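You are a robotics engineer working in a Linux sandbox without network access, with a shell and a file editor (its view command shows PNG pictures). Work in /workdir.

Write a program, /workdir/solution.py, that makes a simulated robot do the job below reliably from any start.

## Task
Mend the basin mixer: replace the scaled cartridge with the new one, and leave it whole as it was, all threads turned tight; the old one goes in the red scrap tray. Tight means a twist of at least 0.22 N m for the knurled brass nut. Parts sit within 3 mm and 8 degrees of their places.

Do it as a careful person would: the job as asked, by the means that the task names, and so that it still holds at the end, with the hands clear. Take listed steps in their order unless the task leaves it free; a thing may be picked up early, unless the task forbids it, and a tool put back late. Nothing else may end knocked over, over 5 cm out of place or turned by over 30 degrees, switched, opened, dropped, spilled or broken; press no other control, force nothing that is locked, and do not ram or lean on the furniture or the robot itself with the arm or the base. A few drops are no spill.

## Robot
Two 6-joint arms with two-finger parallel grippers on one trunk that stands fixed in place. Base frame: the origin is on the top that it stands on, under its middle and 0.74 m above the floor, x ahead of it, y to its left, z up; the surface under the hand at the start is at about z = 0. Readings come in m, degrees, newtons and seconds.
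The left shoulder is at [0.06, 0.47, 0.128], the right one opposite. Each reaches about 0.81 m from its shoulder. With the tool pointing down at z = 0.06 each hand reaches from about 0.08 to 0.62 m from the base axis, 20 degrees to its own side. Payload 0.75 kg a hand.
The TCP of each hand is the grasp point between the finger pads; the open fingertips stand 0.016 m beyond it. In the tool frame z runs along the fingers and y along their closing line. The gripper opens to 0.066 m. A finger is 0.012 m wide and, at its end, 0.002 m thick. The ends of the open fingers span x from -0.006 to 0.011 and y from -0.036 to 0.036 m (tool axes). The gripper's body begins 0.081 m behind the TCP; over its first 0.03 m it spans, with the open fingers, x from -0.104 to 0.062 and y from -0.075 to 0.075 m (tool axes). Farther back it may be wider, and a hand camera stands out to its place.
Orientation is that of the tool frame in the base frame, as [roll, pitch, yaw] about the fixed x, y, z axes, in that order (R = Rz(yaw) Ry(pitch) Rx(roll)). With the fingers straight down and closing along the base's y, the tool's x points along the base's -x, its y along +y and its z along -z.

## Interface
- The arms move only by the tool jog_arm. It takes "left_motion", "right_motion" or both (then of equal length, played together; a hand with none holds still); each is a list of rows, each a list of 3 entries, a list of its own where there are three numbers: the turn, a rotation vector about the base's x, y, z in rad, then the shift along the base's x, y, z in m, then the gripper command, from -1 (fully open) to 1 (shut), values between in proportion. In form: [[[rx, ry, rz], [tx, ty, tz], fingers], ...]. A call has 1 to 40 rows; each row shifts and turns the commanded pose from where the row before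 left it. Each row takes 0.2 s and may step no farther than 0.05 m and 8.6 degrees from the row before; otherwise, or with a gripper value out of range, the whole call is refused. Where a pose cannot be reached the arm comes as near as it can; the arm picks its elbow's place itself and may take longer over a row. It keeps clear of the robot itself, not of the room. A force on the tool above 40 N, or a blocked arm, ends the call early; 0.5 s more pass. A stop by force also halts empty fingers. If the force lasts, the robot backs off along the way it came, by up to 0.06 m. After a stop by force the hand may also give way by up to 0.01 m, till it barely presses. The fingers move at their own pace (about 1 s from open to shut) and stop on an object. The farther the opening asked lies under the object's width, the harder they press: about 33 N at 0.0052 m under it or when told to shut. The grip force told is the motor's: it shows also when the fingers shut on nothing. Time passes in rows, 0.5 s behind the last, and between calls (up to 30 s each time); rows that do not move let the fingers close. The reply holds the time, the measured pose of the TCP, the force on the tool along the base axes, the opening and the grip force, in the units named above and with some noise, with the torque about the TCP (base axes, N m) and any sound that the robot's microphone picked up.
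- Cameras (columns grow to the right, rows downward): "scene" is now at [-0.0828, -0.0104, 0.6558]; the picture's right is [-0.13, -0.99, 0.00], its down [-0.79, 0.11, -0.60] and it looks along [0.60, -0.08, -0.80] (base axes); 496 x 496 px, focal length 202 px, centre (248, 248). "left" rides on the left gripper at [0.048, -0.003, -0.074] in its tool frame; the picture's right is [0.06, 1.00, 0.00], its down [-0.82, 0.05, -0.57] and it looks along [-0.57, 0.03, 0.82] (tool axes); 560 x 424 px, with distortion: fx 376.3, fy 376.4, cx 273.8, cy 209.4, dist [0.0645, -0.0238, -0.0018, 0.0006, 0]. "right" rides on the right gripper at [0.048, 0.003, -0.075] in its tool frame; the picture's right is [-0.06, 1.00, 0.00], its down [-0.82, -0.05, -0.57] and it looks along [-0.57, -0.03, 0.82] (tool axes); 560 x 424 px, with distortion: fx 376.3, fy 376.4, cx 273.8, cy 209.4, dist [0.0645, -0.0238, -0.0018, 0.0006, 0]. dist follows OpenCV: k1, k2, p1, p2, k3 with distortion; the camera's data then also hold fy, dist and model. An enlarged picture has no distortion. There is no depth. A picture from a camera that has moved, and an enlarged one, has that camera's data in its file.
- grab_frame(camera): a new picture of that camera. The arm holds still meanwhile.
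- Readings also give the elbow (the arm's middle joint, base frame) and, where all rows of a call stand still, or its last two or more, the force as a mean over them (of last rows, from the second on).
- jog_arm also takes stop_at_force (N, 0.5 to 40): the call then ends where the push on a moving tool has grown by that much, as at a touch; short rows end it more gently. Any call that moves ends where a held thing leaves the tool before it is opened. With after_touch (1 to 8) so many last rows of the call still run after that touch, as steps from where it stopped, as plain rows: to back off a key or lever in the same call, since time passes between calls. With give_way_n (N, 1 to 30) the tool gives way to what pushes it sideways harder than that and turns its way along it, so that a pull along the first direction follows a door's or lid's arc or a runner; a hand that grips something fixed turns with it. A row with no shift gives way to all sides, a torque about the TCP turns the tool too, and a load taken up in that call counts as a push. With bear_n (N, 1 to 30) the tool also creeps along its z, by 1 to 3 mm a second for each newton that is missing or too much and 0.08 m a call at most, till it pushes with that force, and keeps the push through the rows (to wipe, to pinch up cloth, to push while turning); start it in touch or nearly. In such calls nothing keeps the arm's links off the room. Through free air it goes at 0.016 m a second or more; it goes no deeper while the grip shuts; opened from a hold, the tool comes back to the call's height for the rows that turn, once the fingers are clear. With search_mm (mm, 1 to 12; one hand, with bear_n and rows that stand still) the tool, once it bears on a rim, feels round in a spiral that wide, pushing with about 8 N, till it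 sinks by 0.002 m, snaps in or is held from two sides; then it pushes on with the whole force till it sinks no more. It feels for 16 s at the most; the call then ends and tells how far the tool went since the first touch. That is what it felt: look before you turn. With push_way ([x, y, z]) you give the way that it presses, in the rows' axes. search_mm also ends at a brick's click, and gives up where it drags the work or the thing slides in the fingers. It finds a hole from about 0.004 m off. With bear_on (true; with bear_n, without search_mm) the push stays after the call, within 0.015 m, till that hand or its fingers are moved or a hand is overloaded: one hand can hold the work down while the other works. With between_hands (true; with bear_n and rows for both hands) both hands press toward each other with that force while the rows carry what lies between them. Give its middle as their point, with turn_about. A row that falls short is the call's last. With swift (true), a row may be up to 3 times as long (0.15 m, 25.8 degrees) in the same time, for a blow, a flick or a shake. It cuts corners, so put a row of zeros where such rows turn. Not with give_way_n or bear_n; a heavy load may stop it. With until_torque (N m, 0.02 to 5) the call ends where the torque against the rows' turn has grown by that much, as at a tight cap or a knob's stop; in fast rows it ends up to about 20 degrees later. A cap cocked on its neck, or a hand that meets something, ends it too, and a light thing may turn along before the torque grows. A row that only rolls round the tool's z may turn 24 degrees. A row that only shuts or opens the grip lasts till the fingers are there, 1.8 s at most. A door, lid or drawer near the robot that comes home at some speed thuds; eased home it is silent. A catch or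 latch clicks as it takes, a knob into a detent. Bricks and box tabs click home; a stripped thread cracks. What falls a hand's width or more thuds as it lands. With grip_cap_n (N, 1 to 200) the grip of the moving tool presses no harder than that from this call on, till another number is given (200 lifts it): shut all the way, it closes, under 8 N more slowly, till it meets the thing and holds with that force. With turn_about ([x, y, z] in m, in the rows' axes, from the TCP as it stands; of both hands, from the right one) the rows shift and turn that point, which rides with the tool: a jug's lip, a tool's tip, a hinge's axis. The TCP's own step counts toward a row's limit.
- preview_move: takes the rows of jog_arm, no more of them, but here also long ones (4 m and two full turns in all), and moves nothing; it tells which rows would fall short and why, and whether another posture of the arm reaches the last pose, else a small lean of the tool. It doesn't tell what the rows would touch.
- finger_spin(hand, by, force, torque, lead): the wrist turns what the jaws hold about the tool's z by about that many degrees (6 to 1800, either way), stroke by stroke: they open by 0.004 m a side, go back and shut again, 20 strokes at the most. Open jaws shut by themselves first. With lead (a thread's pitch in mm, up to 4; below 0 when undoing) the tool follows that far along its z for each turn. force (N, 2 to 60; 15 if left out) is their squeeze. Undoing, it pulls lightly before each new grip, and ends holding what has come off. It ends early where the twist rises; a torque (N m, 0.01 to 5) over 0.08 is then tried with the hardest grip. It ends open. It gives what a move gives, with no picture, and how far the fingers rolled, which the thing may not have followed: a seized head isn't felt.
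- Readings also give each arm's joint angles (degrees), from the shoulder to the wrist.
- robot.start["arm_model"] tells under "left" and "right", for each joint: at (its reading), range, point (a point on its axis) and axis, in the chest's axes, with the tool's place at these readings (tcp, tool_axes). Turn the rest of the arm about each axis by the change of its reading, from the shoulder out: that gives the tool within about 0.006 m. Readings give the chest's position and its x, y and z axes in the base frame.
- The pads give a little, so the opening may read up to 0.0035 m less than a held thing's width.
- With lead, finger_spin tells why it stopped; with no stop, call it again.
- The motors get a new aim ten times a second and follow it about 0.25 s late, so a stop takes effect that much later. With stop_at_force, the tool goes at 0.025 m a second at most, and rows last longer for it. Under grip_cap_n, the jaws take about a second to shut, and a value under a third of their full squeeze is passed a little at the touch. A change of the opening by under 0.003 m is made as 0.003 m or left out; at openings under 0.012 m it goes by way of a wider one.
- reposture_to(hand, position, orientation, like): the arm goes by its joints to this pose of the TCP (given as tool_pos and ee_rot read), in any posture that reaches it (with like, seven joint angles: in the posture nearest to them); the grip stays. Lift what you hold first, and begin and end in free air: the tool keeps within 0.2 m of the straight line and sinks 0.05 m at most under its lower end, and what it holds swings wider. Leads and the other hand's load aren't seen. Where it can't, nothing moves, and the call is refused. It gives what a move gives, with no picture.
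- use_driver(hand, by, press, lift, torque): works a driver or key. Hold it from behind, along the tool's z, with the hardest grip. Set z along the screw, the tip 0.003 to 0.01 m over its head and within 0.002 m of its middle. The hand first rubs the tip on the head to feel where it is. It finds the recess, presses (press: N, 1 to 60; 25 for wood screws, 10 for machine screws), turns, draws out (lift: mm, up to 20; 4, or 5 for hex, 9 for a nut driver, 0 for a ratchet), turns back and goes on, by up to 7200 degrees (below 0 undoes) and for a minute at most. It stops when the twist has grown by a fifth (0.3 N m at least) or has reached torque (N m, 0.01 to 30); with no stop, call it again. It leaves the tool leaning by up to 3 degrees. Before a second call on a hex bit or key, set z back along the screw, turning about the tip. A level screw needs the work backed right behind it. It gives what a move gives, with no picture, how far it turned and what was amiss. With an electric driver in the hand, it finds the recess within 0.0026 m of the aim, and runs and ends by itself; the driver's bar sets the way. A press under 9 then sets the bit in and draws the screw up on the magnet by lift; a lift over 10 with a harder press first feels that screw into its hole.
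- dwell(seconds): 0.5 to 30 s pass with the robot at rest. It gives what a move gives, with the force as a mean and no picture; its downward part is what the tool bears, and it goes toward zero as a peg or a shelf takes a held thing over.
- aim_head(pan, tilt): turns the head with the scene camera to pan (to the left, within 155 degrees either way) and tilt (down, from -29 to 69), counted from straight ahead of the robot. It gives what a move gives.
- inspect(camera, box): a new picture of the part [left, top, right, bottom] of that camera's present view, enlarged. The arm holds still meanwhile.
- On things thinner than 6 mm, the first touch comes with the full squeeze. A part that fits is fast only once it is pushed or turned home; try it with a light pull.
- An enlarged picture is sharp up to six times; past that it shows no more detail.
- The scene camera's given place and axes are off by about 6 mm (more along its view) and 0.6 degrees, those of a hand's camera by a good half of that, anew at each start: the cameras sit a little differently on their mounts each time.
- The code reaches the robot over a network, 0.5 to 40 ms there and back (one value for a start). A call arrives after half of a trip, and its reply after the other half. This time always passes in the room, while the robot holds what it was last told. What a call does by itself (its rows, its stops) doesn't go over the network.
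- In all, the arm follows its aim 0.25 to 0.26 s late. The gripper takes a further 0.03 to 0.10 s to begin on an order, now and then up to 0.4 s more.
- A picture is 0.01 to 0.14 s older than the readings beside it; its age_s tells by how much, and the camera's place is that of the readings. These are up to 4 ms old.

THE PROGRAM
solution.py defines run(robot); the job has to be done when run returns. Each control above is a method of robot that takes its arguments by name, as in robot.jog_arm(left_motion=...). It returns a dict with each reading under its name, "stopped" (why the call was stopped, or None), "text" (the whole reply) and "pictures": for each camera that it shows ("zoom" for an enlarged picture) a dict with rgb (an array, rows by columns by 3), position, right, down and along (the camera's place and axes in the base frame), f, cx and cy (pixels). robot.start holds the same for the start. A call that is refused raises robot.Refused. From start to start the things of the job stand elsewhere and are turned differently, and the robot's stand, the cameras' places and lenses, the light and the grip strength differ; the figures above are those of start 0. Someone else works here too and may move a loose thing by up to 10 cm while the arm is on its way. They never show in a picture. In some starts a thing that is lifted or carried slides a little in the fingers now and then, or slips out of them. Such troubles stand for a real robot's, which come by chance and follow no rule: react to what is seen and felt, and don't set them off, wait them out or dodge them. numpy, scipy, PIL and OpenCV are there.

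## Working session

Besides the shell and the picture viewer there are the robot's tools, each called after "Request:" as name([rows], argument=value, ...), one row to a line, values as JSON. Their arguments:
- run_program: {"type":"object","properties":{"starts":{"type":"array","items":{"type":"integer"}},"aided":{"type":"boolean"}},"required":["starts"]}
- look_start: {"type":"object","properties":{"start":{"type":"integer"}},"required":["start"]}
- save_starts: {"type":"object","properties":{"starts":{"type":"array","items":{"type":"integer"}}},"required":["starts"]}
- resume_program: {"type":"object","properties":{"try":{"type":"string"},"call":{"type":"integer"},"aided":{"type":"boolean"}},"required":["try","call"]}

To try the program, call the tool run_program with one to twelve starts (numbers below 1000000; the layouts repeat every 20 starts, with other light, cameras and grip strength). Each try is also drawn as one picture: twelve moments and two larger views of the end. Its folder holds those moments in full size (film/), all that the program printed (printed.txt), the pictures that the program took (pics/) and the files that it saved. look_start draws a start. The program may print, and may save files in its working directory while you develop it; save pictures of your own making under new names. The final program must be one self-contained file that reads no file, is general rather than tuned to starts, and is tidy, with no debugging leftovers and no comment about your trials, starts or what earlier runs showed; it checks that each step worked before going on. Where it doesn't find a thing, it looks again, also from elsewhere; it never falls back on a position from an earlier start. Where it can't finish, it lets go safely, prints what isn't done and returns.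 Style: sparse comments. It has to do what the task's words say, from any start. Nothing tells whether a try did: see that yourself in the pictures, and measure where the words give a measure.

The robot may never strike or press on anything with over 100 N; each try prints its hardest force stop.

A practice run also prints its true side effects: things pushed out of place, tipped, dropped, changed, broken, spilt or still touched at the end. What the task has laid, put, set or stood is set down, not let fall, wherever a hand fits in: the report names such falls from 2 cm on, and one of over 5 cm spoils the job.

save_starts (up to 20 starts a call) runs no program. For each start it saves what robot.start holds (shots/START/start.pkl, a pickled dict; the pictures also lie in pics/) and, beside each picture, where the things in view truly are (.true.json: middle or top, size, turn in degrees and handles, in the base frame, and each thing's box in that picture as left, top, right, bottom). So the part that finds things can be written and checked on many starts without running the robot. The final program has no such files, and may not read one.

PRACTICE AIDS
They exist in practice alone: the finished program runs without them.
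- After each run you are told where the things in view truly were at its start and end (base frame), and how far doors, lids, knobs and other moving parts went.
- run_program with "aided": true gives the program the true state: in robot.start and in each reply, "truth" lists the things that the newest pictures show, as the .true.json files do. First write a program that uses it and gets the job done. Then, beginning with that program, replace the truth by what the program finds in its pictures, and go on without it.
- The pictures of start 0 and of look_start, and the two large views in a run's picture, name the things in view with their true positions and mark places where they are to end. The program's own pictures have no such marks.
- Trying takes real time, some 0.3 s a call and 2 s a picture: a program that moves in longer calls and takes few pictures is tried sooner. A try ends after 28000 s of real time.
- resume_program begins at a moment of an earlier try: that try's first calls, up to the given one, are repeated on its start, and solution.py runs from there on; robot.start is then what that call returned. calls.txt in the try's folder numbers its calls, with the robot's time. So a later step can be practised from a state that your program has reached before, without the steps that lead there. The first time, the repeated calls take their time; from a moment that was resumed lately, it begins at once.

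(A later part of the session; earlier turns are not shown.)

```bash
cd /workdir && cat build.sh && wc -l src/*.py dev/harness.py dev/trace.py && cat src/a_geometry.py src/b_view.py
```

```text
#!/bin/bash
cd /workdir; cat src/*.py "$@" > solution.py; python3 -m py_compile solution.py && wc -l solution.py
  123 src/a_geometry.py
  220 src/b_view.py
  176 src/c_parts.py
  236 src/d_arm.py
  187 src/e_scene.py
  381 src/f_hand.py
  224 src/g_job.py
   36 dev/harness.py
   55 dev/trace.py
 1638 total
"""Mend the basin mixer: strip it, swap the cartridge, build it up again.

The head camera finds the things. Each arm then calibrates itself against the
fixed mixer with its own camera, which afterwards measures every part, on the
table and in the fingers. Lengths are in metres and angles in radians.
"""
from contextlib import suppress
from functools import partial
from itertools import product

import cv2
import numpy as np
from numpy.linalg import inv, norm
from scipy import ndimage
from scipy.optimize import least_squares
from scipy.spatial import ConvexHull
from scipy.spatial.transform import Rotation

MM = 0.001
DEG = np.pi / 180
X, Y, Z = np.eye(3)


class Failed(Exception):
    """The job cannot go on."""


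class Retry(Exception):
    """A step did not work and has to be begun again."""


# ---------------------------------------------------------------- geometry

def rot(vector):
    return cv2.Rodrigues(np.asarray(vector, float))[0]


def rotvec(matrix):
    return Rotation.from_matrix(matrix[:3, :3]).as_rotvec()


def frame(place=(0, 0, 0), turn=np.eye(3)):
    pose = np.eye(4)
    pose[:3, :3], pose[:3, 3] = turn, place
    return pose


def frames(places, turns):
    poses = np.tile(np.eye(4), (len(turns), 1, 1))
    poses[:, :3, :3], poses[:, :3, 3] = Rotation.from_rotvec(turns).as_matrix(), places
    return poses


def apply(pose, points):
    """The points in the pose's outer frame; a stack of poses gives a stack of point lists."""
    place = pose[:3, 3] if pose.ndim == 2 else pose[:, None, :3, 3]
    return np.asarray(points) @ pose[..., :3, :3].swapaxes(-1, -2) + place


def shifted(pose, by):
    return frame(by) @ pose


def turned(pose, vector, about):
    turn = rot(vector)
    return frame(about - turn @ about, turn) @ pose


def unit(vectors):
    return vectors / (norm(vectors, axis=-1, keepdims=True) + 1e-12)


def flat(vector):
    return np.asarray(vector) * (1, 1, 0)


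def wrap(angle):
    return (angle + np.pi) % (2 * np.pi) - np.pi


def heading(vector):
    return np.arctan2(vector[..., 1], vector[..., 0])


def lean_of(pose):
    return np.arccos(np.clip(pose[..., 2, 2], -1, 1))


def hand_turn(yaw, tilt=0.0):
    """Fingers down, camera looking toward yaw; tilt swings the tips that way."""
    return rot(Z * yaw) @ rot(Y * (np.pi - tilt))


def segment_gap(points, a, b):
    a, b = np.asarray(a, float), np.asarray(b, float)
    share = np.clip((points - a) @ (b - a) / ((b - a) @ (b - a)), 0, 1)
    return norm(points - a - share[..., None] * (b - a), axis=-1)


def box_gap(points, low, high):
    out = np.maximum(np.asarray(low) - points, points - np.asarray(high))
    return norm(np.maximum(out, 0), axis=-1) + np.minimum(out.max(-1), 0)


def drum_gap(points, radius, height):
    return box_gap(np.stack([norm(points[..., :2], axis=-1), points[..., 2]], -1), (-1, 0), (radius, height))


def evolve(score, size, stages, count=3000):
    """The best of a population of normal samples, bred once for each stage."""
    random = np.random.default_rng(0)
    samples = np.r_[np.zeros((1, size)), random.normal(size=(count, size))]
    for stage in stages:
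        elite = samples[np.argsort(-score(samples, stage))[:24]]
        parents, a, b = elite[random.integers(0, len(elite), (3, 600))]
        samples = np.r_[elite, parents + 0.6 * (a - b) + random.normal(size=a.shape) * 0.3 * elite.std(0)]
    return samples[0]


def solve(residuals, start, scale=1.0):
    return least_squares(residuals, start, loss="soft_l1", f_scale=scale, max_nfev=25, xtol=1e-4, ftol=1e-4).x


# ---------------------------------------------------------------- pictures

BLOCK = np.array([50, 60, 18]) * MM
BLOCK_ROUNDING = 2.5 * MM
DOTS = np.array([[4.5, 0, 27.2], [-4.5, 0, 27.2]]) * MM
DOT_RADIUS = 3 * MM
LEVER_SEAT = 153 * MM
TIP = np.array([3, 0, 16]) * MM


class View:
    """An undistorted picture, in colours relative to the table's grey."""

    def __init__(self, picture, pose, grey=None):
        self.pose, self.f = pose, picture["f"]
        self.centre = np.array([picture["cx"], picture["cy"]]) - 0.5
        rgb = cv2.GaussianBlur(picture["rgb"].astype(np.float32), (0, 0), 0.8)
        self.size = np.array(rgb.shape[1::-1])
        self.grid = np.stack(np.meshgrid(*map(np.arange, self.size)), -1)
        self.grey = self.table_grey(rgb) if grey is None else grey
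        self.rgb = rgb / self.grey
        self.light = self.rgb.mean(2)
        self.clear = np.ones(self.light.shape, bool)

    def table_grey(self, rgb):
        ground, colours = self.on_level(self.grid[::4, ::4], 0).reshape(-1, 3), rgb[::4, ::4].reshape(-1, 3)
        near = box_gap(ground, (0, -0.4, -1), (0.42, 0.4, 1)) < 0
        plain = (colours.min(1) > 0.6 * colours.max(1)) & (colours.mean(1) > 35)
        colours = colours[near & plain] if (near & plain).sum() > 100 else colours
        light = colours.mean(1)
        return np.median(colours[light > 0.6 * np.percentile(light, 75)], 0)

    def project(self, points, pose=None):
        local = apply(inv(self.pose if pose is None else pose), points)
        return self.centre + self.f * local[..., :2] / np.maximum(local[..., 2:], 1e-3)

    def on_level(self, pixels, height):
        ray = (np.asarray(pixels, float) - self.centre) / self.f @ self.pose[:3, :2].T + self.pose[:3, 2]
        return self.pose[:3, 3] + ray * (height - self.pose[2, 3]) / np.minimum(ray[..., 2:], -1e-3)

    def scale_at(self, point):
        return self.f / apply(inv(self.pose), point)[2]

    def shows(self, pixels, margin=3):
        return ((pixels > margin) & (pixels < self.size - 1 - margin)).all(-1)

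    def trace(self, points, tangents):
        """Pixels and normals of a contour."""
        pixels = self.project(points)
        way = unit(self.project(points + tangents * 0.1 * MM) - pixels)
        return pixels, way[:, ::-1] * (1, -1)


def hue(rgb, name):
    r, g, b = np.moveaxis(rgb / (rgb.sum(-1, keepdims=True) + 0.05), -1, 0)
    lit = rgb.sum(-1) > 0.6
    if name == "red":
        return lit & (r - g > 0.1) & (g - b < 0.45 * (r - g))
    if name == "blue":
        return lit & (b - r > 0.11)
    if name == "warm":
        return lit & (r - b > 0.09) & (g - b > 0.4 * (r - g))
    return (abs(r - b) < 0.065) & (abs(r - g) < 0.05) & (rgb.sum(-1) > 1.25)


def blobs(mask, least):
    """Pixel lists of the connected regions, the largest first."""
    count, labels, stats, _ = cv2.connectedComponentsWithStats(mask.astype(np.uint8))
    order = sorted(range(1, count), key=lambda i: -stats[i, 4])
    return [np.argwhere(labels == i)[:, ::-1] for i in order if stats[i, 4] >= least]


def hull_mask(pixels, size):
    mask = np.zeros(size[::-1], np.uint8)
    cv2.fillConvexPoly(mask, cv2.convexHull(np.clip(np.round(pixels), -9999, 9999).astype(np.int32)), 1)
    return mask > 0


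def sample(image, pixels):
    pixels = pixels.astype(np.float32)
    return cv2.remap(np.asarray(image, np.float32), pixels[..., 0], pixels[..., 1], cv2.INTER_LINEAR)


def step_edges(view, pixels, normals, reach, sides):
    """Where the inside colour gives way to the outside one along each normal."""
    steps = np.arange(-reach - 5, reach + 6.0)
    lines = pixels[:, None] + normals[:, None] * steps[:, None]
    inner, outer, level = sides(sample(view.rgb, lines))
    inner &= view.shows(lines, 0)
    offsets = np.full(len(pixels), np.nan)
    for i, row in enumerate(level):
        places = [k for k in range(5, len(steps) - 5) if inner[i, k - 5:k - 2].all() and outer[i, k + 3:k + 6].all()]
        if places:
            nearest = min(places, key=lambda k: abs(steps[k]))
            k = max((k for k in places if abs(k - nearest) < 6), key=lambda k: row[k - 1] - row[k + 1])
            high, low = row[k - 4:k - 2].mean(), row[k + 3:k + 5].mean()
            offsets[i] = steps[k] - 2.5 + np.clip((row[k - 2:k + 3] - low) / (high - low + 1e-6), -0.1, 1.1).sum()
    return pixels + normals * offsets[:, None], np.isfinite(offsets)


def wood_sides(rgb):
    return hue(rgb, "warm"), hue(rgb, "grey"), rgb[..., 0] - rgb[..., 2]


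def finger_sides(rgb):
    light = rgb.mean(-1)
    return light < 0.52, light > 0.62, -light


def find_dots(view, near, reach):
    """Pixels of the lever's red and blue dot, or None."""
    scale, middle = view.scale_at(near), view.project(near)
    area = np.pi * (DOT_RADIUS * scale) ** 2 * abs(unit(near - view.pose[:3, 3])[2])
    spots = [[b for b in blobs(hue(view.rgb, name), area / 3) if norm(b.mean(0) - middle) < reach * scale]
             for name in ("red", "blue")]

    def misfit(pair):
        red, blue = (view.on_level(blob, near[2]) for blob in pair)
        size = norm(red.mean(0) - blue.mean(0)) / norm(DOTS[0] - DOTS[1]) + 1e-6
        radii = np.sqrt([2 * dot.var(0).sum() for dot in (red, blue)]) / size
        return abs(np.log(len(red) / len(blue))) + abs(np.log(size)) + 2 * abs(np.log(radii / DOT_RADIUS)).sum()

    pair = min(product(*spots), key=misfit, default=None)
    if pair is None or misfit(pair) > 1.6:
        return None
    found = []
    for blob, level in zip(pair, (view.rgb @ (1, -1, 0), view.rgb @ (-1, 0, 1))):
        core = hull_mask(blob, view.size)
        patch = ndimage.binary_dilation(core, iterations=2)
        low = np.median(level[ndimage.binary_dilation(patch) & ~patch])
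        weight = np.clip(2 * (level - low) / (np.median(level[core]) - low) - 0.5, 0, 1) * patch
        found.append(ndimage.center_of_mass(weight)[::-1])
    return np.array(found)


def tap_gap(points, top=0.18):
    """Distance from the mixer's column and spout, in the mixer's frame."""
    column = np.maximum(norm(points[..., :2], axis=-1) - 0.028, points[..., 2] - top)
    return np.minimum(column, segment_gap(points, (0, 0, 0.082), (0, 0.105, 0.092)) - 0.018)


def block_outline(eye):
    """Points and tangents of the wooden block's outline where the tap does not hide it."""
    points, tangents = [], []
    centre = Z * BLOCK[2]
    for (i, j, k), si, sj in product(((0, 1, 2), (0, 2, 1), (1, 2, 0)), (-1, 1), (-1, 1)):
        if (si * (eye - centre)[i] > BLOCK[i]) != (sj * (eye - centre)[j] > BLOCK[j]):
            for share in np.linspace(-0.9, 0.9, int(BLOCK[k] * 450)):
                offset = np.zeros(3)
                offset[[i, j, k]] = si, sj, share
                offset *= BLOCK - BLOCK_ROUNDING
                out = unit(np.cross(np.eye(3)[k], centre + offset - eye))
                side = np.sign(out @ offset)
                points.append(centre + offset + out * side * BLOCK_ROUNDING)
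                tangents.append(np.eye(3)[k] * side)
    points, tangents = np.array(points), np.array(tangents)
    sight = points[:, None] + unit(eye - points)[:, None] * np.arange(0, 0.3, 0.004)[:, None]
    handle = segment_gap(sight, (0, 0, 0.172), (0, 0.088, 0.172)) - 0.011
    seen = np.minimum(tap_gap(sight), handle).min(1) > 2 * MM
    return points[seen], tangents[seen]


def align_view(view, outline, sides, reaches, spread, marks=None):
    """Correct the view's pose so that a known outline (and marks) fit the picture."""
    first, x = view.pose, np.zeros(6)

    def pose(x):
        return first @ frame(x[:3] * spread[0], rot(x[3:] * spread[1]))

    def fixed(x):
        return x if marks is None else np.r_[x, np.repeat(view.project(marks[0], pose(x)) - marks[1], 6) * 3]

    if marks is not None:
        x = solve(fixed, x, 1e3)
        view.pose = pose(x)
    for reach in reaches:
        points, tangents = outline(view.pose[:3, 3])
        pixels, normals = view.trace(points, tangents)
        edges, found = step_edges(view, pixels, normals, reach, sides)
        if found.sum() < 20:
            return False
        points, edges, normals = points[found], edges[found], normals[found]

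        def misses(x):
            return ((view.project(points, pose(x)) - edges) * normals).sum(1)

        x = solve(lambda x: np.r_[misses(x) * 3, fixed(x)], x, max(1, reach / 5))
        view.pose = pose(x)
    good = normals[abs(misses(x)) < 0.8]
    return len(good) > 0.7 * len(normals) and np.linalg.eigvalsh(good.T @ good)[0] > 4


def sight_mixer(view):
    """Correct a view given in the mixer's frame by the block and the lever's dots."""
    marks = DOTS + Z * LEVER_SEAT
    dots = find_dots(view, marks.mean(0), 0.06)
    return dots is not None and align_view(view, block_outline, wood_sides, (40, 25, 12, 5, 3),
                                           (20 * MM, 5 * DEG), (marks, dots))


def mask_fingers(view, tool, width):
    corners = np.array([[6, -0.7, 1], [6, 2.5, 1], [-6, -0.7, 1], [-6, 2.5, 1],
                        [19, -0.7, -50], [19, 18, -50], [-16, -0.7, -50], [-16, 18, -50]]) * MM
    for side in (-1, 1):
        finger = apply(tool, (corners + TIP + Y * width / 2) * (1, side, 1))
        view.clear &= ~hull_mask(view.project(finger), view.size)


def sight_fingers(view, width):
    """Correct a view given in the tool's frame by the outline of the open fingertips."""
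    corners = np.array([[8.5, 5.7, -14], [5, 1.4, 0], [5, 0, 0], [-5, 0, 0], [-7.5, 0, -14]]) * MM
    points, tangents = [], []
    for side, (k, count) in product((-1, 1), ((0, 10), (2, 8), (3, 10))):
        a, b = (corners[k:k + 2] + TIP + Y * width / 2) * (1, side, 1)
        points += list(a + (b - a) * np.linspace(0.12, 0.88, count)[:, None])
        tangents += [unit(a - b) * side] * count
    outline = np.array(points), np.array(tangents)
    return align_view(view, lambda eye: outline, finger_sides, (50, 40, 20, 8, 3), (5 * MM, 0.3 * DEG))
```

```bash
cd /workdir && cat src/c_parts.py src/d_arm.py
```

```text
# ---------------------------------------------------------------- parts

PAD = np.array([2.5, 0, 12]) * MM
SPINS = np.arange(0, 360, 15) * DEG
PITCHES = np.arange(-180, 180, 5) * DEG
CELL = 0.2 * MM


class Part:
    """A turned part; its frame lies in the middle of its underside, z along its axis.

    It is gripped at pinch from above and at waist otherwise. In the mixer it sits at the height
    seat, and it begins to engage catch above that.
    """

    round = True

    def __init__(self, name, colour, profile, pinch, waist, seat, catch):
        self.name, self.colour = name, colour
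        self.profile = np.array(profile) * MM
        self.pinch, self.seat, self.catch = pinch * MM, seat * MM, catch * MM
        self.radius, self.height = self.profile.max(0)
        self.centre = Z * waist * MM
        self.hull = np.concatenate([ring(Z * z, r, 12)[0] for r, z in self.profile[1:-1]])
        self.hull = self.hull[ConvexHull(self.hull).vertices]
        corners = np.round(self.profile / CELL + (0, 150)).astype(np.int32)
        section = cv2.fillPoly(np.zeros((650, 300), np.uint8), [corners], 1)
        self.distances = ndimage.distance_transform_edt(1 - section, CELL) - 3 * MM * section
        self.grasps = np.array([frame(Z * self.pinch if abs(pitch) < 12 * DEG else self.centre, hand_turn(spin, pitch))
                                for spin, pitch in product(SPINS, PITCHES)]) @ frame(-PAD)
        self.pose = None

    @property
    def middle(self):
        return apply(self.pose, self.centre)

    def gap(self, points):
        cells = np.stack([points[..., 2] / CELL + 150, norm(points[..., :2], axis=-1) / CELL], -1).round()
        inside = np.clip(cells, 0, (649, 299)).astype(int)
        return self.distances[inside[..., 0], inside[..., 1]] + norm(cells - inside, axis=-1) * CELL

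    def girth(self, height):
        return 2 * (self.radius - max(Part.gap(self, np.array([self.radius, 0, height])), 0))

    def attitudes(self):
        """The turns in which it can rest."""
        leans = [0, 90] + [180] * int(self.height < 2 * self.radius) + [270] * (not self.round)
        return [rot(Z * yaw * DEG) @ rot(Y * lean * DEG) for lean in leans
                for yaw in range(0, 360, 360 if self.round and lean != 90 else 45)]

    def resting(self, turn, ground):
        return frame(ground - flat(turn @ self.centre) - Z * (self.hull @ turn[2]).min(), turn)

    def edges(self, eye):
        """Pairs of points and tangents along sharp rims, painted bands and the outline."""
        pieces = []
        ways = unit(np.roll(self.profile, -1, 0) - self.profile)
        for (r, z), before, after in zip(self.profile, np.roll(ways, 1, 0), ways):
            if r > 0:
                points, tangents = ring(Z * z, r)
                facing = [((flat(points) / r * dz - Z * dr) * (eye - points)).sum(1) for dr, dz in (before, after)]
                shown = (facing[0] * facing[1] < 0) | (not np.cos(35 * DEG) < before @ after < 0.9999)
                pieces.append((points[shown], tangents[shown]))
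        for (r0, z0), (r1, z1) in zip(self.profile, self.profile[1:]):
            cosine = (r0 + (r1 - r0) * (eye[2] - z0) / (z1 - z0 + 1e-9)) / (norm(eye[:2]) + 1e-9)
            if z1 - z0 > 3 * MM and abs(cosine) < 1:
                for side in (-1, 1):
                    out = rot(Z * (heading(eye) + side * np.arccos(cosine))) @ X
                    pieces.append(line(out * r0 + Z * z0, out * r1 + Z * z1))
        return pieces

    def contour(self, eye):
        points, tangents = map(np.concatenate, zip(*self.edges(eye)))
        sight = points[:, None] + unit(eye - points)[:, None] * np.arange(1.5, 60, 1.5)[:, None] * MM
        aside = unit(np.cross(tangents, eye - points))[:, None] * 0.4 * MM
        seen = (self.gap(sight + aside) > 0).all(1) | (self.gap(sight - aside) > 0).all(1)
        return points[seen], tangents[seen]


class Lever(Part):
    """The hub with its handle along y."""

    LOW, HIGH = np.array([[-8.5, 0, 14], [8.5, 88, 23]]) * MM
    round = False

    def __init__(self, *arguments):
        super().__init__(*arguments)
        handle = np.array(list(product(*zip(self.LOW, self.HIGH))))
        self.hull = np.r_[self.hull, handle, handle * (1, 0.6, 1)]
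        self.centre = np.array([0, 20, 15]) * MM

    def gap(self, points):
        return np.minimum(super().gap(points), box_gap(points, self.LOW, self.HIGH))

    def edges(self, eye):
        pieces = super().edges(eye) + [ring(dot, DOT_RADIUS, 24) for dot in DOTS]
        (left, _, under), (right, end, over) = self.LOW, self.HIGH
        for z in (under, over):
            pieces += [line((x, self.radius, z), (x, end, z)) for x in (left, right)]
            pieces.append(line((left, end, z), (right, end, z)))
        return pieces


def ring(centre, radius, count=None):
    angles = np.linspace(0, 2 * np.pi, count or int(radius * 3000) + 8, endpoint=False)
    out = np.c_[np.cos(angles), np.sin(angles), 0 * angles]
    return centre + out * radius, np.cross(Z, out)


def line(a, b):
    a, b = np.asarray(a), np.asarray(b)
    shares = np.linspace(0.05, 0.95, int(norm(b - a) * 500) + 1)[:, None]
    return a + shares * (b - a), np.tile(unit(b - a), (len(shares), 1))


def make_parts():
    cartridge = [(0, 0), (15.9, 0), (17.5, 2), (17.5, 4), (17.5, 9), (17.5, 36.2), (12.5, 36.2), (12.5, 48.5),
                 (11.3, 50), (4.4, 50), (4.4, 68), (3.3, 70), (0, 70)]
    lever = [(0, 19), (4.9, 19), (4.9, 1.4), (6.4, 0), (18.9, 0), (18.9, 23), (14.9, 27), (0, 27)]
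    cover = [(25, 0), (26.6, 0), (26.6, 18.5), (25.3, 24.9), (18.7, 27.7), (13.4, 27.7), (13.4, 22.7), (23.7, 22.7)]
    nut = [(21, 0), (23.8, 0), (23.8, 15.9), (22.9, 17), (13.1, 17), (13.1, 12), (21, 12)]
    return (Lever("lever", None, lever, 8.5, 12, 153, 19),
            Part("cover", None, cover, 8.5, 9.5, 124, 19),
            Part("nut", "warm", nut, 7.5, 8.5, 126, 14),
            Part("old cartridge", "warm", cartridge, 43, 22, 102, 32),
            Part("new cartridge", "blue", cartridge, 43, 22, 102, 32))


def edge_field(view):
    """Each pixel's edge direction, as a doubled angle, with a flattened strength."""
    image = np.sqrt(cv2.GaussianBlur(view.rgb, (0, 0), 0.8) + 0.05)
    dx, dy = (cv2.Sobel(image, cv2.CV_32F, *way, scale=1 / 8 / 0.008) for way in ((1, 0), (0, 1)))
    power = (dx * dx + dy * dy).sum(2)
    field = np.dstack([(dx * dx - dy * dy).sum(2), 2 * (dx * dy).sum(2)])
    return field / (power[..., None] + 1) ** 0.85


def edge_match(view, field, poses, points, tangents):
    """How well an edge runs through each contour point, for each pose."""
    local = inv(view.pose) @ poses
    places, ways = apply(local, points), tangents @ local[:, :3, :3].swapaxes(1, 2)
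    plane = places[..., :2] / np.maximum(places[..., 2:], 1e-3)
    u, v = np.moveaxis(unit(ways[..., :2] - plane * ways[..., 2:]), -1, 0)
    found = sample(field, view.centre + view.f * plane)
    return found[..., 0] * (v * v - u * u) - found[..., 1] * 2 * u * v


def track(view, part, pose, shifts, turns, gap, pivot=None):
    """Fit the part's contour to the picture, given the shifts and turns that the pose may be off by.

    Whatever has a negative gap may hide it. Gives the pose and the share of the contour that has
    an edge under it.
    """
    freedoms = np.array([(*shift, 0, 0, 0) for shift in shifts] + [(0, 0, 0, *turn) for turn in turns])
    pivot = apply(pose, part.centre) if pivot is None else pivot
    scale, sharp = view.scale_at(pivot), edge_field(view) * view.clear[..., None]

    def poses_of(samples):
        moves = samples @ freedoms
        return frames(pivot + moves[:, :3], moves[:, 3:]) @ shifted(pose, -pivot)

    def outline(at):
        points, tangents = part.contour(apply(inv(at), view.pose[:3, 3]))
        places = apply(at, points)[:, None]
        sight = places + unit(view.pose[:3, 3] - places) * np.linspace(0, 0.5, 24)[:, None] ** 2
        seen = (sample(view.clear, view.project(places))[:, 0] > 0.5) & (gap(sight, part).min(1) > -2 * MM)
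        return (points[seen], tangents[seen]) if seen.mean() > 0.3 else (points, tangents)

    def score(samples, blur):
        field, poses = cv2.GaussianBlur(sharp, (0, 0), np.clip(blur * scale, 0.3, 12)), poses_of(samples)
        return edge_match(view, field, poses, *outline(poses[0])).mean(1) - 0.002 * (samples ** 2).sum(1)

    best = poses_of(evolve(score, len(freedoms), np.geomspace(1.2 * MM, 0.1 * MM, 14))[None])
    return best[0], (edge_match(view, sharp, best, *outline(best[0])) > 0.3).mean()

# ---------------------------------------------------------------- robot

OPEN, SHUT = -1.0, 1.0
FULL_WIDTH = 66 * MM
JOINT_LOW = np.array([-170, -85, 13, -110, 12, -168]) * DEG
JOINT_HIGH = np.array([170, 80, 160, 110, 124, 168]) * DEG
DROOP = np.array([0, 0.5, 0.3, 0, 0, 0]) * DEG


class Rig:
    """The robot's controls, its newest readings and the head camera."""

    def __init__(self, robot):
        self.robot, self.state = robot, robot.start
        self.lenses = dict(robot.start["pictures"])
        self.greys = {}
        self.head = None
        self.snapped = False

    def call(self, control, **arguments):
        reply = getattr(self.robot, control)(**arguments)
        if "clock" in reply and "left_tool_pos" in reply:
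            self.state = reply
        self.snapped |= "snap" in str(reply.get("heard"))
        return reply

    def aim_head(self, pan, tilt):
        self.call("aim_head", pan=pan, tilt=tilt)
        self.lenses["scene"] = self.call("grab_frame", camera="scene")["pictures"]["scene"]
        self.head = camera_pose(self.lenses["scene"])
        view = View(self.lenses["scene"], self.head)
        self.greys["scene"] = view.grey
        return view

    def zoom(self, camera, pose, point=None, span=None):
        """A picture about span wide around the point, or the camera's whole view."""
        lens = self.lenses[camera]
        size = np.array(lens["rgb"].shape[1::-1])
        middle = half = size / 2
        if point is not None:
            local = apply(inv(pose), point)
            half = size * np.clip(lens["f"] * span / local[2] / size[1], 1 / 6, 1) / 2
            middle = np.clip((lens["cx"], lens["cy"]) + lens["f"] * local[:2] / local[2], half, size - half)
        box = [int(round(v)) for v in (*(middle - half), *(middle + half))]
        view = View(self.call("inspect", camera=camera, box=box)["pictures"]["zoom"], pose, self.greys.get(camera))
        self.greys[camera] = view.grey
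        return view

    def look(self, point=None, span=None):
        return self.zoom("scene", self.head, point, span)


def camera_pose(picture):
    u, _, vt = np.linalg.svd(np.c_[picture["right"], picture["down"], picture["along"]])
    return frame(picture["position"], u @ vt)


class Arm:
    """One arm; its poses are true ones, the readings corrected by a fitted error model."""

    def __init__(self, rig, side):
        self.rig, self.side = rig, side
        model = rig.robot.start["arm_model"][side]
        points = np.array(model["point"] + [model["tcp"]])
        self.shoulder = points[1] + Z * rig.state["chest position"][2]
        self.links = norm(np.diff(points[[1, 3, 5, 7]], axis=0), axis=1)
        self.errors = np.zeros(13)
        self.mount = inv(self.reading) @ camera_pose(rig.lenses[side])
        self.grip = OPEN
        self.order, self.order_known = self.hanging(), True

    def hanging(self):
        """The pose that the motors were told, if the arm hangs free."""
        return self.chain(self.joints(self.reading) - DROOP)[0]

    def read(self, name):
        return np.array(self.rig.state[f"{self.side}_{name}"])

    @property
    def reading(self):
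        return frame(self.read("tool_pos"), Rotation.from_euler("xyz", self.read("ee_rot") * DEG).as_matrix())

    @property
    def pose(self):
        return self.corrected(self.reading, self.errors)

    @property
    def width(self):
        return float(self.read("gripper_width"))

    @property
    def force(self):
        return self.read("wrist_force")

    @property
    def twist(self):
        return float(self.read("wrist_torque")[2])

    def joints(self, pose):
        """The joint angles for a pose, or for a stack of poses."""
        upper, fore, hand = self.links
        wrist = pose[..., :3, 3] - pose[..., :3, 2] * hand - self.shoulder
        bend = np.arccos(np.clip(((wrist ** 2).sum(-1) - upper ** 2 - fore ** 2) / (2 * upper * fore), -1, 1))
        lift = np.arccos(unit(wrist)[..., 2]) - np.arctan2(fore * np.sin(bend), upper + fore * np.cos(bend))
        forearm = Rotation.from_euler("ZY", np.stack([heading(wrist), lift + bend], -1))
        rest = forearm.inv().as_matrix() @ pose[..., :3, :3]
        return np.stack([heading(wrist), lift, bend, heading(rest[..., 2]), lean_of(rest),
                         np.arctan2(rest[..., 2, 1], -rest[..., 2, 0])], -1)

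    def chain(self, joints):
        """The tool's pose, and each joint's place and axis."""
        turn, place, places, axes = np.eye(3), self.shoulder, [], []
        lengths = (0, self.links[0], 0, self.links[1], 0, self.links[2])
        for axis, angle, length in zip((Z, Y, Y, Z, Y, Z), joints, lengths):
            places.append(place)
            axes.append(turn @ axis)
            turn = turn @ rot(axis * angle)
            place = place + turn[:, 2] * length
        return frame(place, turn), np.array(places), np.array(axes)

    def joint_errors(self, joints, errors):
        """Each joint's offset, and its sag under the weight beyond it."""
        tool, places, axes = self.chain(joints)
        loads = ((2, 7.0, places[2]), (4, 9.0, places[4]), (6, 4.0, tool[:3, 3]))
        torques = [sum(weight * np.cross(Z, at - places[j]) @ axes[j] for last, weight, at in loads if j < last)
                   for j in range(1, 5)]
        return errors[:6] + np.r_[0, errors[6:10] * torques, 0]

    def corrected(self, reading, errors):
        joints = self.joints(reading)
        return shifted(self.chain(joints + self.joint_errors(joints, errors))[0], errors[10:])

    def motor_joints(self, pose):
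        joints = self.joints(shifted(pose, -self.errors[10:]))
        return joints - self.joint_errors(joints - self.errors[:6], self.errors)

    def reaches(self, pose, margin=0.0):
        joints = wrap(self.joints(shifted(pose, -self.errors[10:])) - self.errors[:6] * (1, 1, 0, 1, 1, 1))
        return ((joints > JOINT_LOW + margin) & (joints < JOINT_HIGH - margin)).all(-1)

    def leaned(self, pose):
        """The pose, leaned away from the shoulder as far as it takes to reach its place."""
        axis = unit(np.cross(pose[:3, 3] - self.shoulder, Z))
        for lean in np.arange(0, 70) * DEG:
            option = turned(pose, axis * lean, pose[:3, 3])
            joints = self.joints(shifted(option, -self.errors[10:]))
            if joints[2] > JOINT_LOW[2] and joints[4] - self.errors[4] < JOINT_HIGH[4]:
                break
        return option

    def send(self, steps):
        rows = [[[float(v) for v in turn], [float(v) for v in shift], self.grip] for turn, shift in steps]
        for first in range(0, len(rows), 40):
            reply = self.rig.call("jog_arm", **{f"{self.side}_motion": rows[first:first + 40]})
            if reply["stopped"]:
                self.order, self.order_known = self.hanging(), False
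                return False
        for turn, shift in steps:
            self.order = frame(self.order[:3, 3] + shift, rot(turn) @ self.order[:3, :3])
        return True

    def nudge(self, shift=np.zeros(3), turn=np.zeros(3), rows=1):
        return self.send([(turn / rows, shift / rows)] * rows)

    def set_grip(self, grip):
        self.grip = float(np.clip(grip, OPEN, SHUT))
        return self.nudge(rows=2)

    def path(self, waypoints, stride=0.03):
        """Poses along straight legs, eased at both ends, the wrist turning within its range."""
        poses = [waypoints[0]]
        for a, b in zip(waypoints, waypoints[1:]):
            start, end = self.joints(self.leaned(a)), self.joints(self.leaned(b))
            start[5], end[5] = wrap(np.array([start[5], end[5]]) - self.errors[5]) + self.errors[5]
            shift = b[:3, 3] - a[:3, 3]
            swing = abs(end - start)[[0, 3, 5]].sum() + norm(b[:3, 2] - a[:3, 2]) * 1.2
            count = int(np.ceil(np.pi / 2 * max(norm(shift) / stride, swing / (7.5 * DEG), 0.1)))
            for share in (1 - np.cos(np.linspace(0, np.pi, count + 1)[1:])) / 2:
                tool = self.chain(start + share * (end - start))[0]
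                aim = unit(a[:3, 2] + share * (b[:3, 2] - a[:3, 2]))
                axis = np.cross(tool[:3, 2], aim)
                turn = rot(unit(axis) * np.arctan2(norm(axis), tool[:3, 2] @ aim)) @ tool[:3, :3]
                poses.append(self.leaned(frame(a[:3, 3] + share * shift, turn)))
        return poses[1:]

    def follow(self, poses):
        aims = [self.order] + [self.chain(self.motor_joints(pose) - DROOP)[0] for pose in poses]
        steps = []
        for a, b in zip(aims, aims[1:]):
            turn, shift = rotvec(b @ inv(a)), b[:3, 3] - a[:3, 3]
            count = int(max(norm(turn) / (8.3 * DEG), norm(shift) / 0.045)) + 1
            steps += [(turn / count, shift / count)] * count
        arrived = self.send(steps)
        if arrived and not self.order_known:
            self.order, self.order_known = self.hanging(), True
        return arrived

    def steer(self, local, miss, step=np.zeros(3)):
        """Make a step while the wrist, which sticks least, swings a point of the hand sideways by miss."""
        turn, hand = self.pose[:3, :3], Z * self.links[2]
        lever = turn @ (local + hand)
        swing = np.cross(lever, miss) / (lever @ lever)
        return self.nudge(step + np.cross(swing, turn @ hand), swing, 1 + int(max(norm(step), norm(miss)) / (4.5 * MM)))

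    def roll(self, angle, advance=0.0, stride=16 * DEG):
        return self.nudge(-Z * advance, self.order[:3, 2] * angle, int(abs(angle) / stride) + 1)

    def look(self, point=None, span=None):
        self.nudge()
        view = self.rig.zoom(self.side, self.pose @ self.mount, point, span)
        mask_fingers(view, self.pose, self.width)
        return view

    def fit_errors(self, sightings, tips, nominal):
        """Fit the error model to true camera poses and to the fingertips' place in the camera."""
        spread = np.r_[np.array([1.5, 1.5, 1.5, 3, 3, 5, 0.15, 0.25, 1, 1]) * DEG, np.array([10, 10, 1]) * MM,
                       np.full(3, 5 * MM), np.full(3, 0.4 * DEG)]

        def residuals(x):
            values = x * spread
            mount = nominal @ frame(values[13:16], rot(values[16:]))
            parts = [x]
            for reading, camera in sightings:
                miss = inv(camera) @ self.corrected(reading, values[:13]) @ mount
                parts += [(apply(miss, Z * 0.15) - Z * 0.15) / (np.array([0.15, 0.15, 0.4]) * MM),
                          cv2.Rodrigues(miss[:3, :3])[0].ravel() / (0.08 * DEG)]
            if tips:
                parts.append((apply(mount, np.median(tips, 0)) - TIP) / (0.15 * MM))
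            return np.concatenate(parts)

        x = solve(residuals, solve(residuals, np.zeros(19), 1e3), 2.0)
        values = x * spread
        self.errors, self.mount = values[:13], nominal @ frame(values[13:16], rot(values[16:]))
        return np.median(abs(residuals(x)))
```

```bash
cd /workdir && cat src/e_scene.py
```

```text
# ---------------------------------------------------------------- scene

SEEN, SURE = 0.6, 0.8
BODY_TOP = 124 * MM
COLLAR = 21 * MM, 134 * MM
TRAY = np.array([65, 50, 28]) * MM
TRAY_FLOOR = 4 * MM
LEAFLET = np.array([140, 210, 265]) * MM


def rectangle(half_x, half_y, height):
    corners = np.array([[1, 1, 1], [-1, 1, 1], [-1, -1, 1], [1, -1, 1]]) * (half_x, half_y, height)
    return np.concatenate([np.linspace(a, b, 14)[1:-1] for a, b in zip(corners, np.roll(corners, 1, 0))])


def fit_shape(view, image, inside, outside, start):
    """The pose on the table at which the image is high at the inside points and low at the outside ones."""
    points = np.r_[inside, outside]
    weights = np.r_[np.ones(len(inside)), -np.ones(len(outside))] / len(inside)
    scale = view.scale_at(start)

    def poses_of(samples):
        return frames(flat(start + 0.03 * samples), Z * samples * 2)

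    def score(samples, blur):
        smooth = cv2.GaussianBlur(image.astype(np.float32), (0, 0), np.clip(blur * scale, 0.3, 20))
        return sample(smooth, view.project(apply(poses_of(samples), points))) @ weights

    best = evolve(score, 3, np.geomspace(12 * MM, 3 * MM, 10))[None]
    return poses_of(best)[0], score(best, 0)[0]


def find_leaflet(view):
    """The pose of the middle of the leaning leaflet's foot, x toward its back."""
    face = np.array([LEAFLET * (1, 0, 1), LEAFLET * Y, Z])
    inside, outside = ((rectangle(0.5 + rim, 1 + rim, 0) + X / 2) @ face for rim in (-0.025, 0.025))
    near = norm(view.on_level(view.grid, 0), axis=-1) < 1.4
    for least in (1.25, 1.35, 1.17):
        for blob in blobs(ndimage.binary_opening(near & (view.light > least)), (0.2 * view.f) ** 2):
            pose, match = fit_shape(view, hull_mask(blob, view.size), inside, outside, view.on_level(blob.mean(0), 0.22))
            if match > 0.55:
                return pose
    return None


def find_tray(view):
    red = hue(view.rgb, "red") & view.clear
    patches = blobs(red, 300)
    if not patches:
        return None
    inside = np.concatenate([rectangle(*(TRAY[:2] - 3 * MM), height) for height in (TRAY_FLOOR, TRAY[2])])
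    image = red - 1.0 * (hue(view.rgb, "grey") & view.clear)
    pose, match = fit_shape(view, image, inside, inside[:0], view.on_level(patches[0].mean(0), TRAY[2] / 2))
    return pose if match > 0.35 else None


def find_mixer(view, near):
    """The mixer's pose, y along its spout; the view's pose is corrected to agree with it."""
    marks = DOTS + Z * LEVER_SEAT
    dots = find_dots(view, flat(near) + marks.mean(0), 0.05)
    if dots is None:
        return None
    red, blue = view.on_level(dots, marks[0, 2])
    camera = view.pose
    view.pose = inv(frame(flat(red + blue) / 2, rot(Z * heading(red - blue)))) @ camera
    if not sight_mixer(view):
        return None
    seen = camera @ inv(view.pose)
    mixer = frame(flat(apply(seen, Z * 0.1)), rot(Z * heading(seen[:, 0])))
    view.pose = mixer @ view.pose
    return mixer


class Scene:
    """Where the things are, and how much room they leave."""

    def __init__(self, rig):
        self.rig = rig
        self.parts = make_parts()
        self.mixer = self.tray = self.leaflet = self.first_view = None
        self.shoulders = []

    def overview(self):
        view = self.rig.look(self.rig.head[:3, 3] + self.rig.head[:3, 2], 1.7)
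        if self.leaflet is not None:
            face = (rectangle(0.5, 1, 0) + X / 2) @ [LEAFLET * (1, 0, 1), LEAFLET * Y, Z]
            view.clear &= ~hull_mask(view.project(apply(self.leaflet, face)), view.size)
        return view

    def survey(self):
        for pan, tilt in ((0, 60), (20, 55), (-20, 55), (55, 55), (-55, 55)):
            self.rig.aim_head(pan, tilt)
            view = self.overview()
            blocks = [(view.on_level(blob.mean(0), 0.01), len(blob)) for blob in blobs(hue(view.rgb, "warm"), 150)]
            for near, area in sorted(blocks, key=lambda block: norm(block[0] - X * 0.3)):
                if 0.005 < area / view.scale_at(near) ** 2 < 0.02:
                    close = self.rig.look(near + Z * 0.07, 0.26)
                    self.mixer = find_mixer(close, near)
                    if self.mixer is not None:
                        self.rig.head = view.pose = close.pose
                        self.first_view, self.leaflet, self.tray = view, find_leaflet(view), find_tray(view)
                        return
        raise Failed("the mixer was not found")

    def seat(self, part):
        return shifted(self.mixer, Z * part.seat)

    def on_mixer(self, pose):
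        return norm((pose - self.mixer)[:2, 3]) < 0.03 and pose[2, 3] > 0.09

    def in_tray(self, point, margin=0.0):
        return self.tray is not None and (abs(apply(inv(self.tray), point))[:2] < TRAY[:2] - margin).all()

    def gap(self, points, but=None):
        """Distance from the table and everything on it."""
        local = apply(inv(self.mixer), points)
        gaps = [points[..., 2], box_gap(local, -BLOCK, BLOCK * (1, 1, 2)), tap_gap(local, BODY_TOP),
                drum_gap(local, *COLLAR), segment_gap(points, (0, 0, 0), (-0.05, 0, 0.7)) - 0.04]
        gaps += [norm(points - flat(shoulder), axis=-1) - 0.12 for shoulder in self.shoulders]
        gaps += [part.gap(apply(inv(part.pose), points)) for part in self.parts
                 if part.pose is not None and part is not but]
        if self.tray is not None:
            local = apply(inv(self.tray), points)
            wall = abs(box_gap(local[..., :2], -TRAY[:2], TRAY[:2]) + 2 * MM)
            gaps += [box_gap(np.stack([wall, local[..., 2]], -1), -1, (3 * MM, TRAY[2])),
                     box_gap(local, -TRAY, (*TRAY[:2], TRAY_FLOOR))]
        if self.leaflet is not None:
            local = apply(inv(self.leaflet), points)
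            gaps.append(np.maximum(box_gap(local, -LEAFLET * (0.1, 1, 1), LEAFLET * (1.4, 1, 1)),
                                   local @ unit(np.cross(LEAFLET, Y)) - 5 * MM))
        return np.min(gaps, 0)

    def free_spots(self, part, room):
        """Places on the bare table with this much room around them."""
        spots = np.array(list(product(np.arange(0.1, 0.6, 0.03), np.arange(-0.51, 0.52, 0.03), [0])))
        around = spots[:, None] + np.r_[ring(0, room, 12)[0], ring(0, room / 2, 6)[0]]
        view = self.first_view
        table = hue(sample(view.rgb, view.project(around)), "grey").all(1)
        free = [(self.gap(around + Z * height, part) > 0.015).all(1) for height in (0.02, 0.07)]
        return spots[table & free[0] & free[1]]

    def identify(self, view, part, guesses, spread, tilt):
        """The best fit near any of the guessed poses, and its quality."""
        fits = [(None, 0.0)]
        for guess in guesses:
            spin = Z * (0 if part.round and abs(guess[2, 2]) > 0.9 else min(spread[0] / 0.05, 20 * DEG))
            pose, quality = track(view, part, guess, np.diag(spread), (X * tilt, Y * tilt, spin), self.gap)
            patch = view.rgb[hull_mask(view.project(apply(pose, part.hull)), view.size) & view.clear]
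            if part.colour is None or hue(patch, part.colour).sum() > 0.15 * len(patch):
                fits.append((pose, quality))
                if quality > 0.9:
                    break
        return max(fits, key=lambda fit: fit[1])

    def search(self, view, part, place, tilt):
        """The best fit of the part, lying anyhow about this place."""
        if self.on_mixer(frame(place)):
            guesses = [frame(flat(place) + Z * (part.seat + rise), turn) for rise in (0.004, 0.016, 0.03)
                       for turn in part.attitudes() if turn[2, 2] > 0.9]
            return self.identify(view, part, guesses, (5 * MM, 5 * MM, 6 * MM), tilt)
        guesses = [part.resting(turn, place) for turn in part.attitudes()]
        return self.identify(view, part, guesses, (0.012, 0.012, tilt * 0.02), tilt)

    def grounds(self, view, pixel):
        """The places on the table, tray or block where a thing seen at this pixel may rest."""
        low, high = (view.on_level(pixel, level + 0.02) - Z * 0.02 for level in (0, 2 * BLOCK[2]))
        places = [low + Z * TRAY_FLOOR * self.in_tray(low)]
        return places + [high] * int(box_gap(apply(inv(self.mixer), flat(high)), -BLOCK, BLOCK) < 0.01)

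    def suspects(self, part):
        """Places where the head camera sees something that it does not know of."""
        view = self.overview()
        odd = (abs(view.rgb - self.first_view.rgb).max(2) > 0.2) | (hue(view.rgb, "blue") & view.clear)
        for other in self.parts:
            if other.pose is not None:
                odd &= ~ndimage.binary_dilation(hull_mask(view.project(apply(other.pose, other.hull)), view.size), None, 2)
        places = [place for blob in blobs(ndimage.binary_closing(odd, None, 2), 15)[:12]
                  for place in self.grounds(view, blob.mean(0))]
        return [place for place in places if min(norm(place - shoulder) for shoulder in self.shoulders) < 0.8]

    def hidden_places(self):
        """Places that the mixer hides from the head camera."""
        view = self.first_view
        hiding = apply(self.mixer, [(0, 0, 0.09), (0, 0, 0.13), (0, 0, 0.17), (0, 0.06, 0.09), (0, 0.11, 0.09)])
        return [place for pixel in view.project(hiding) for place in self.grounds(view, pixel)]
```

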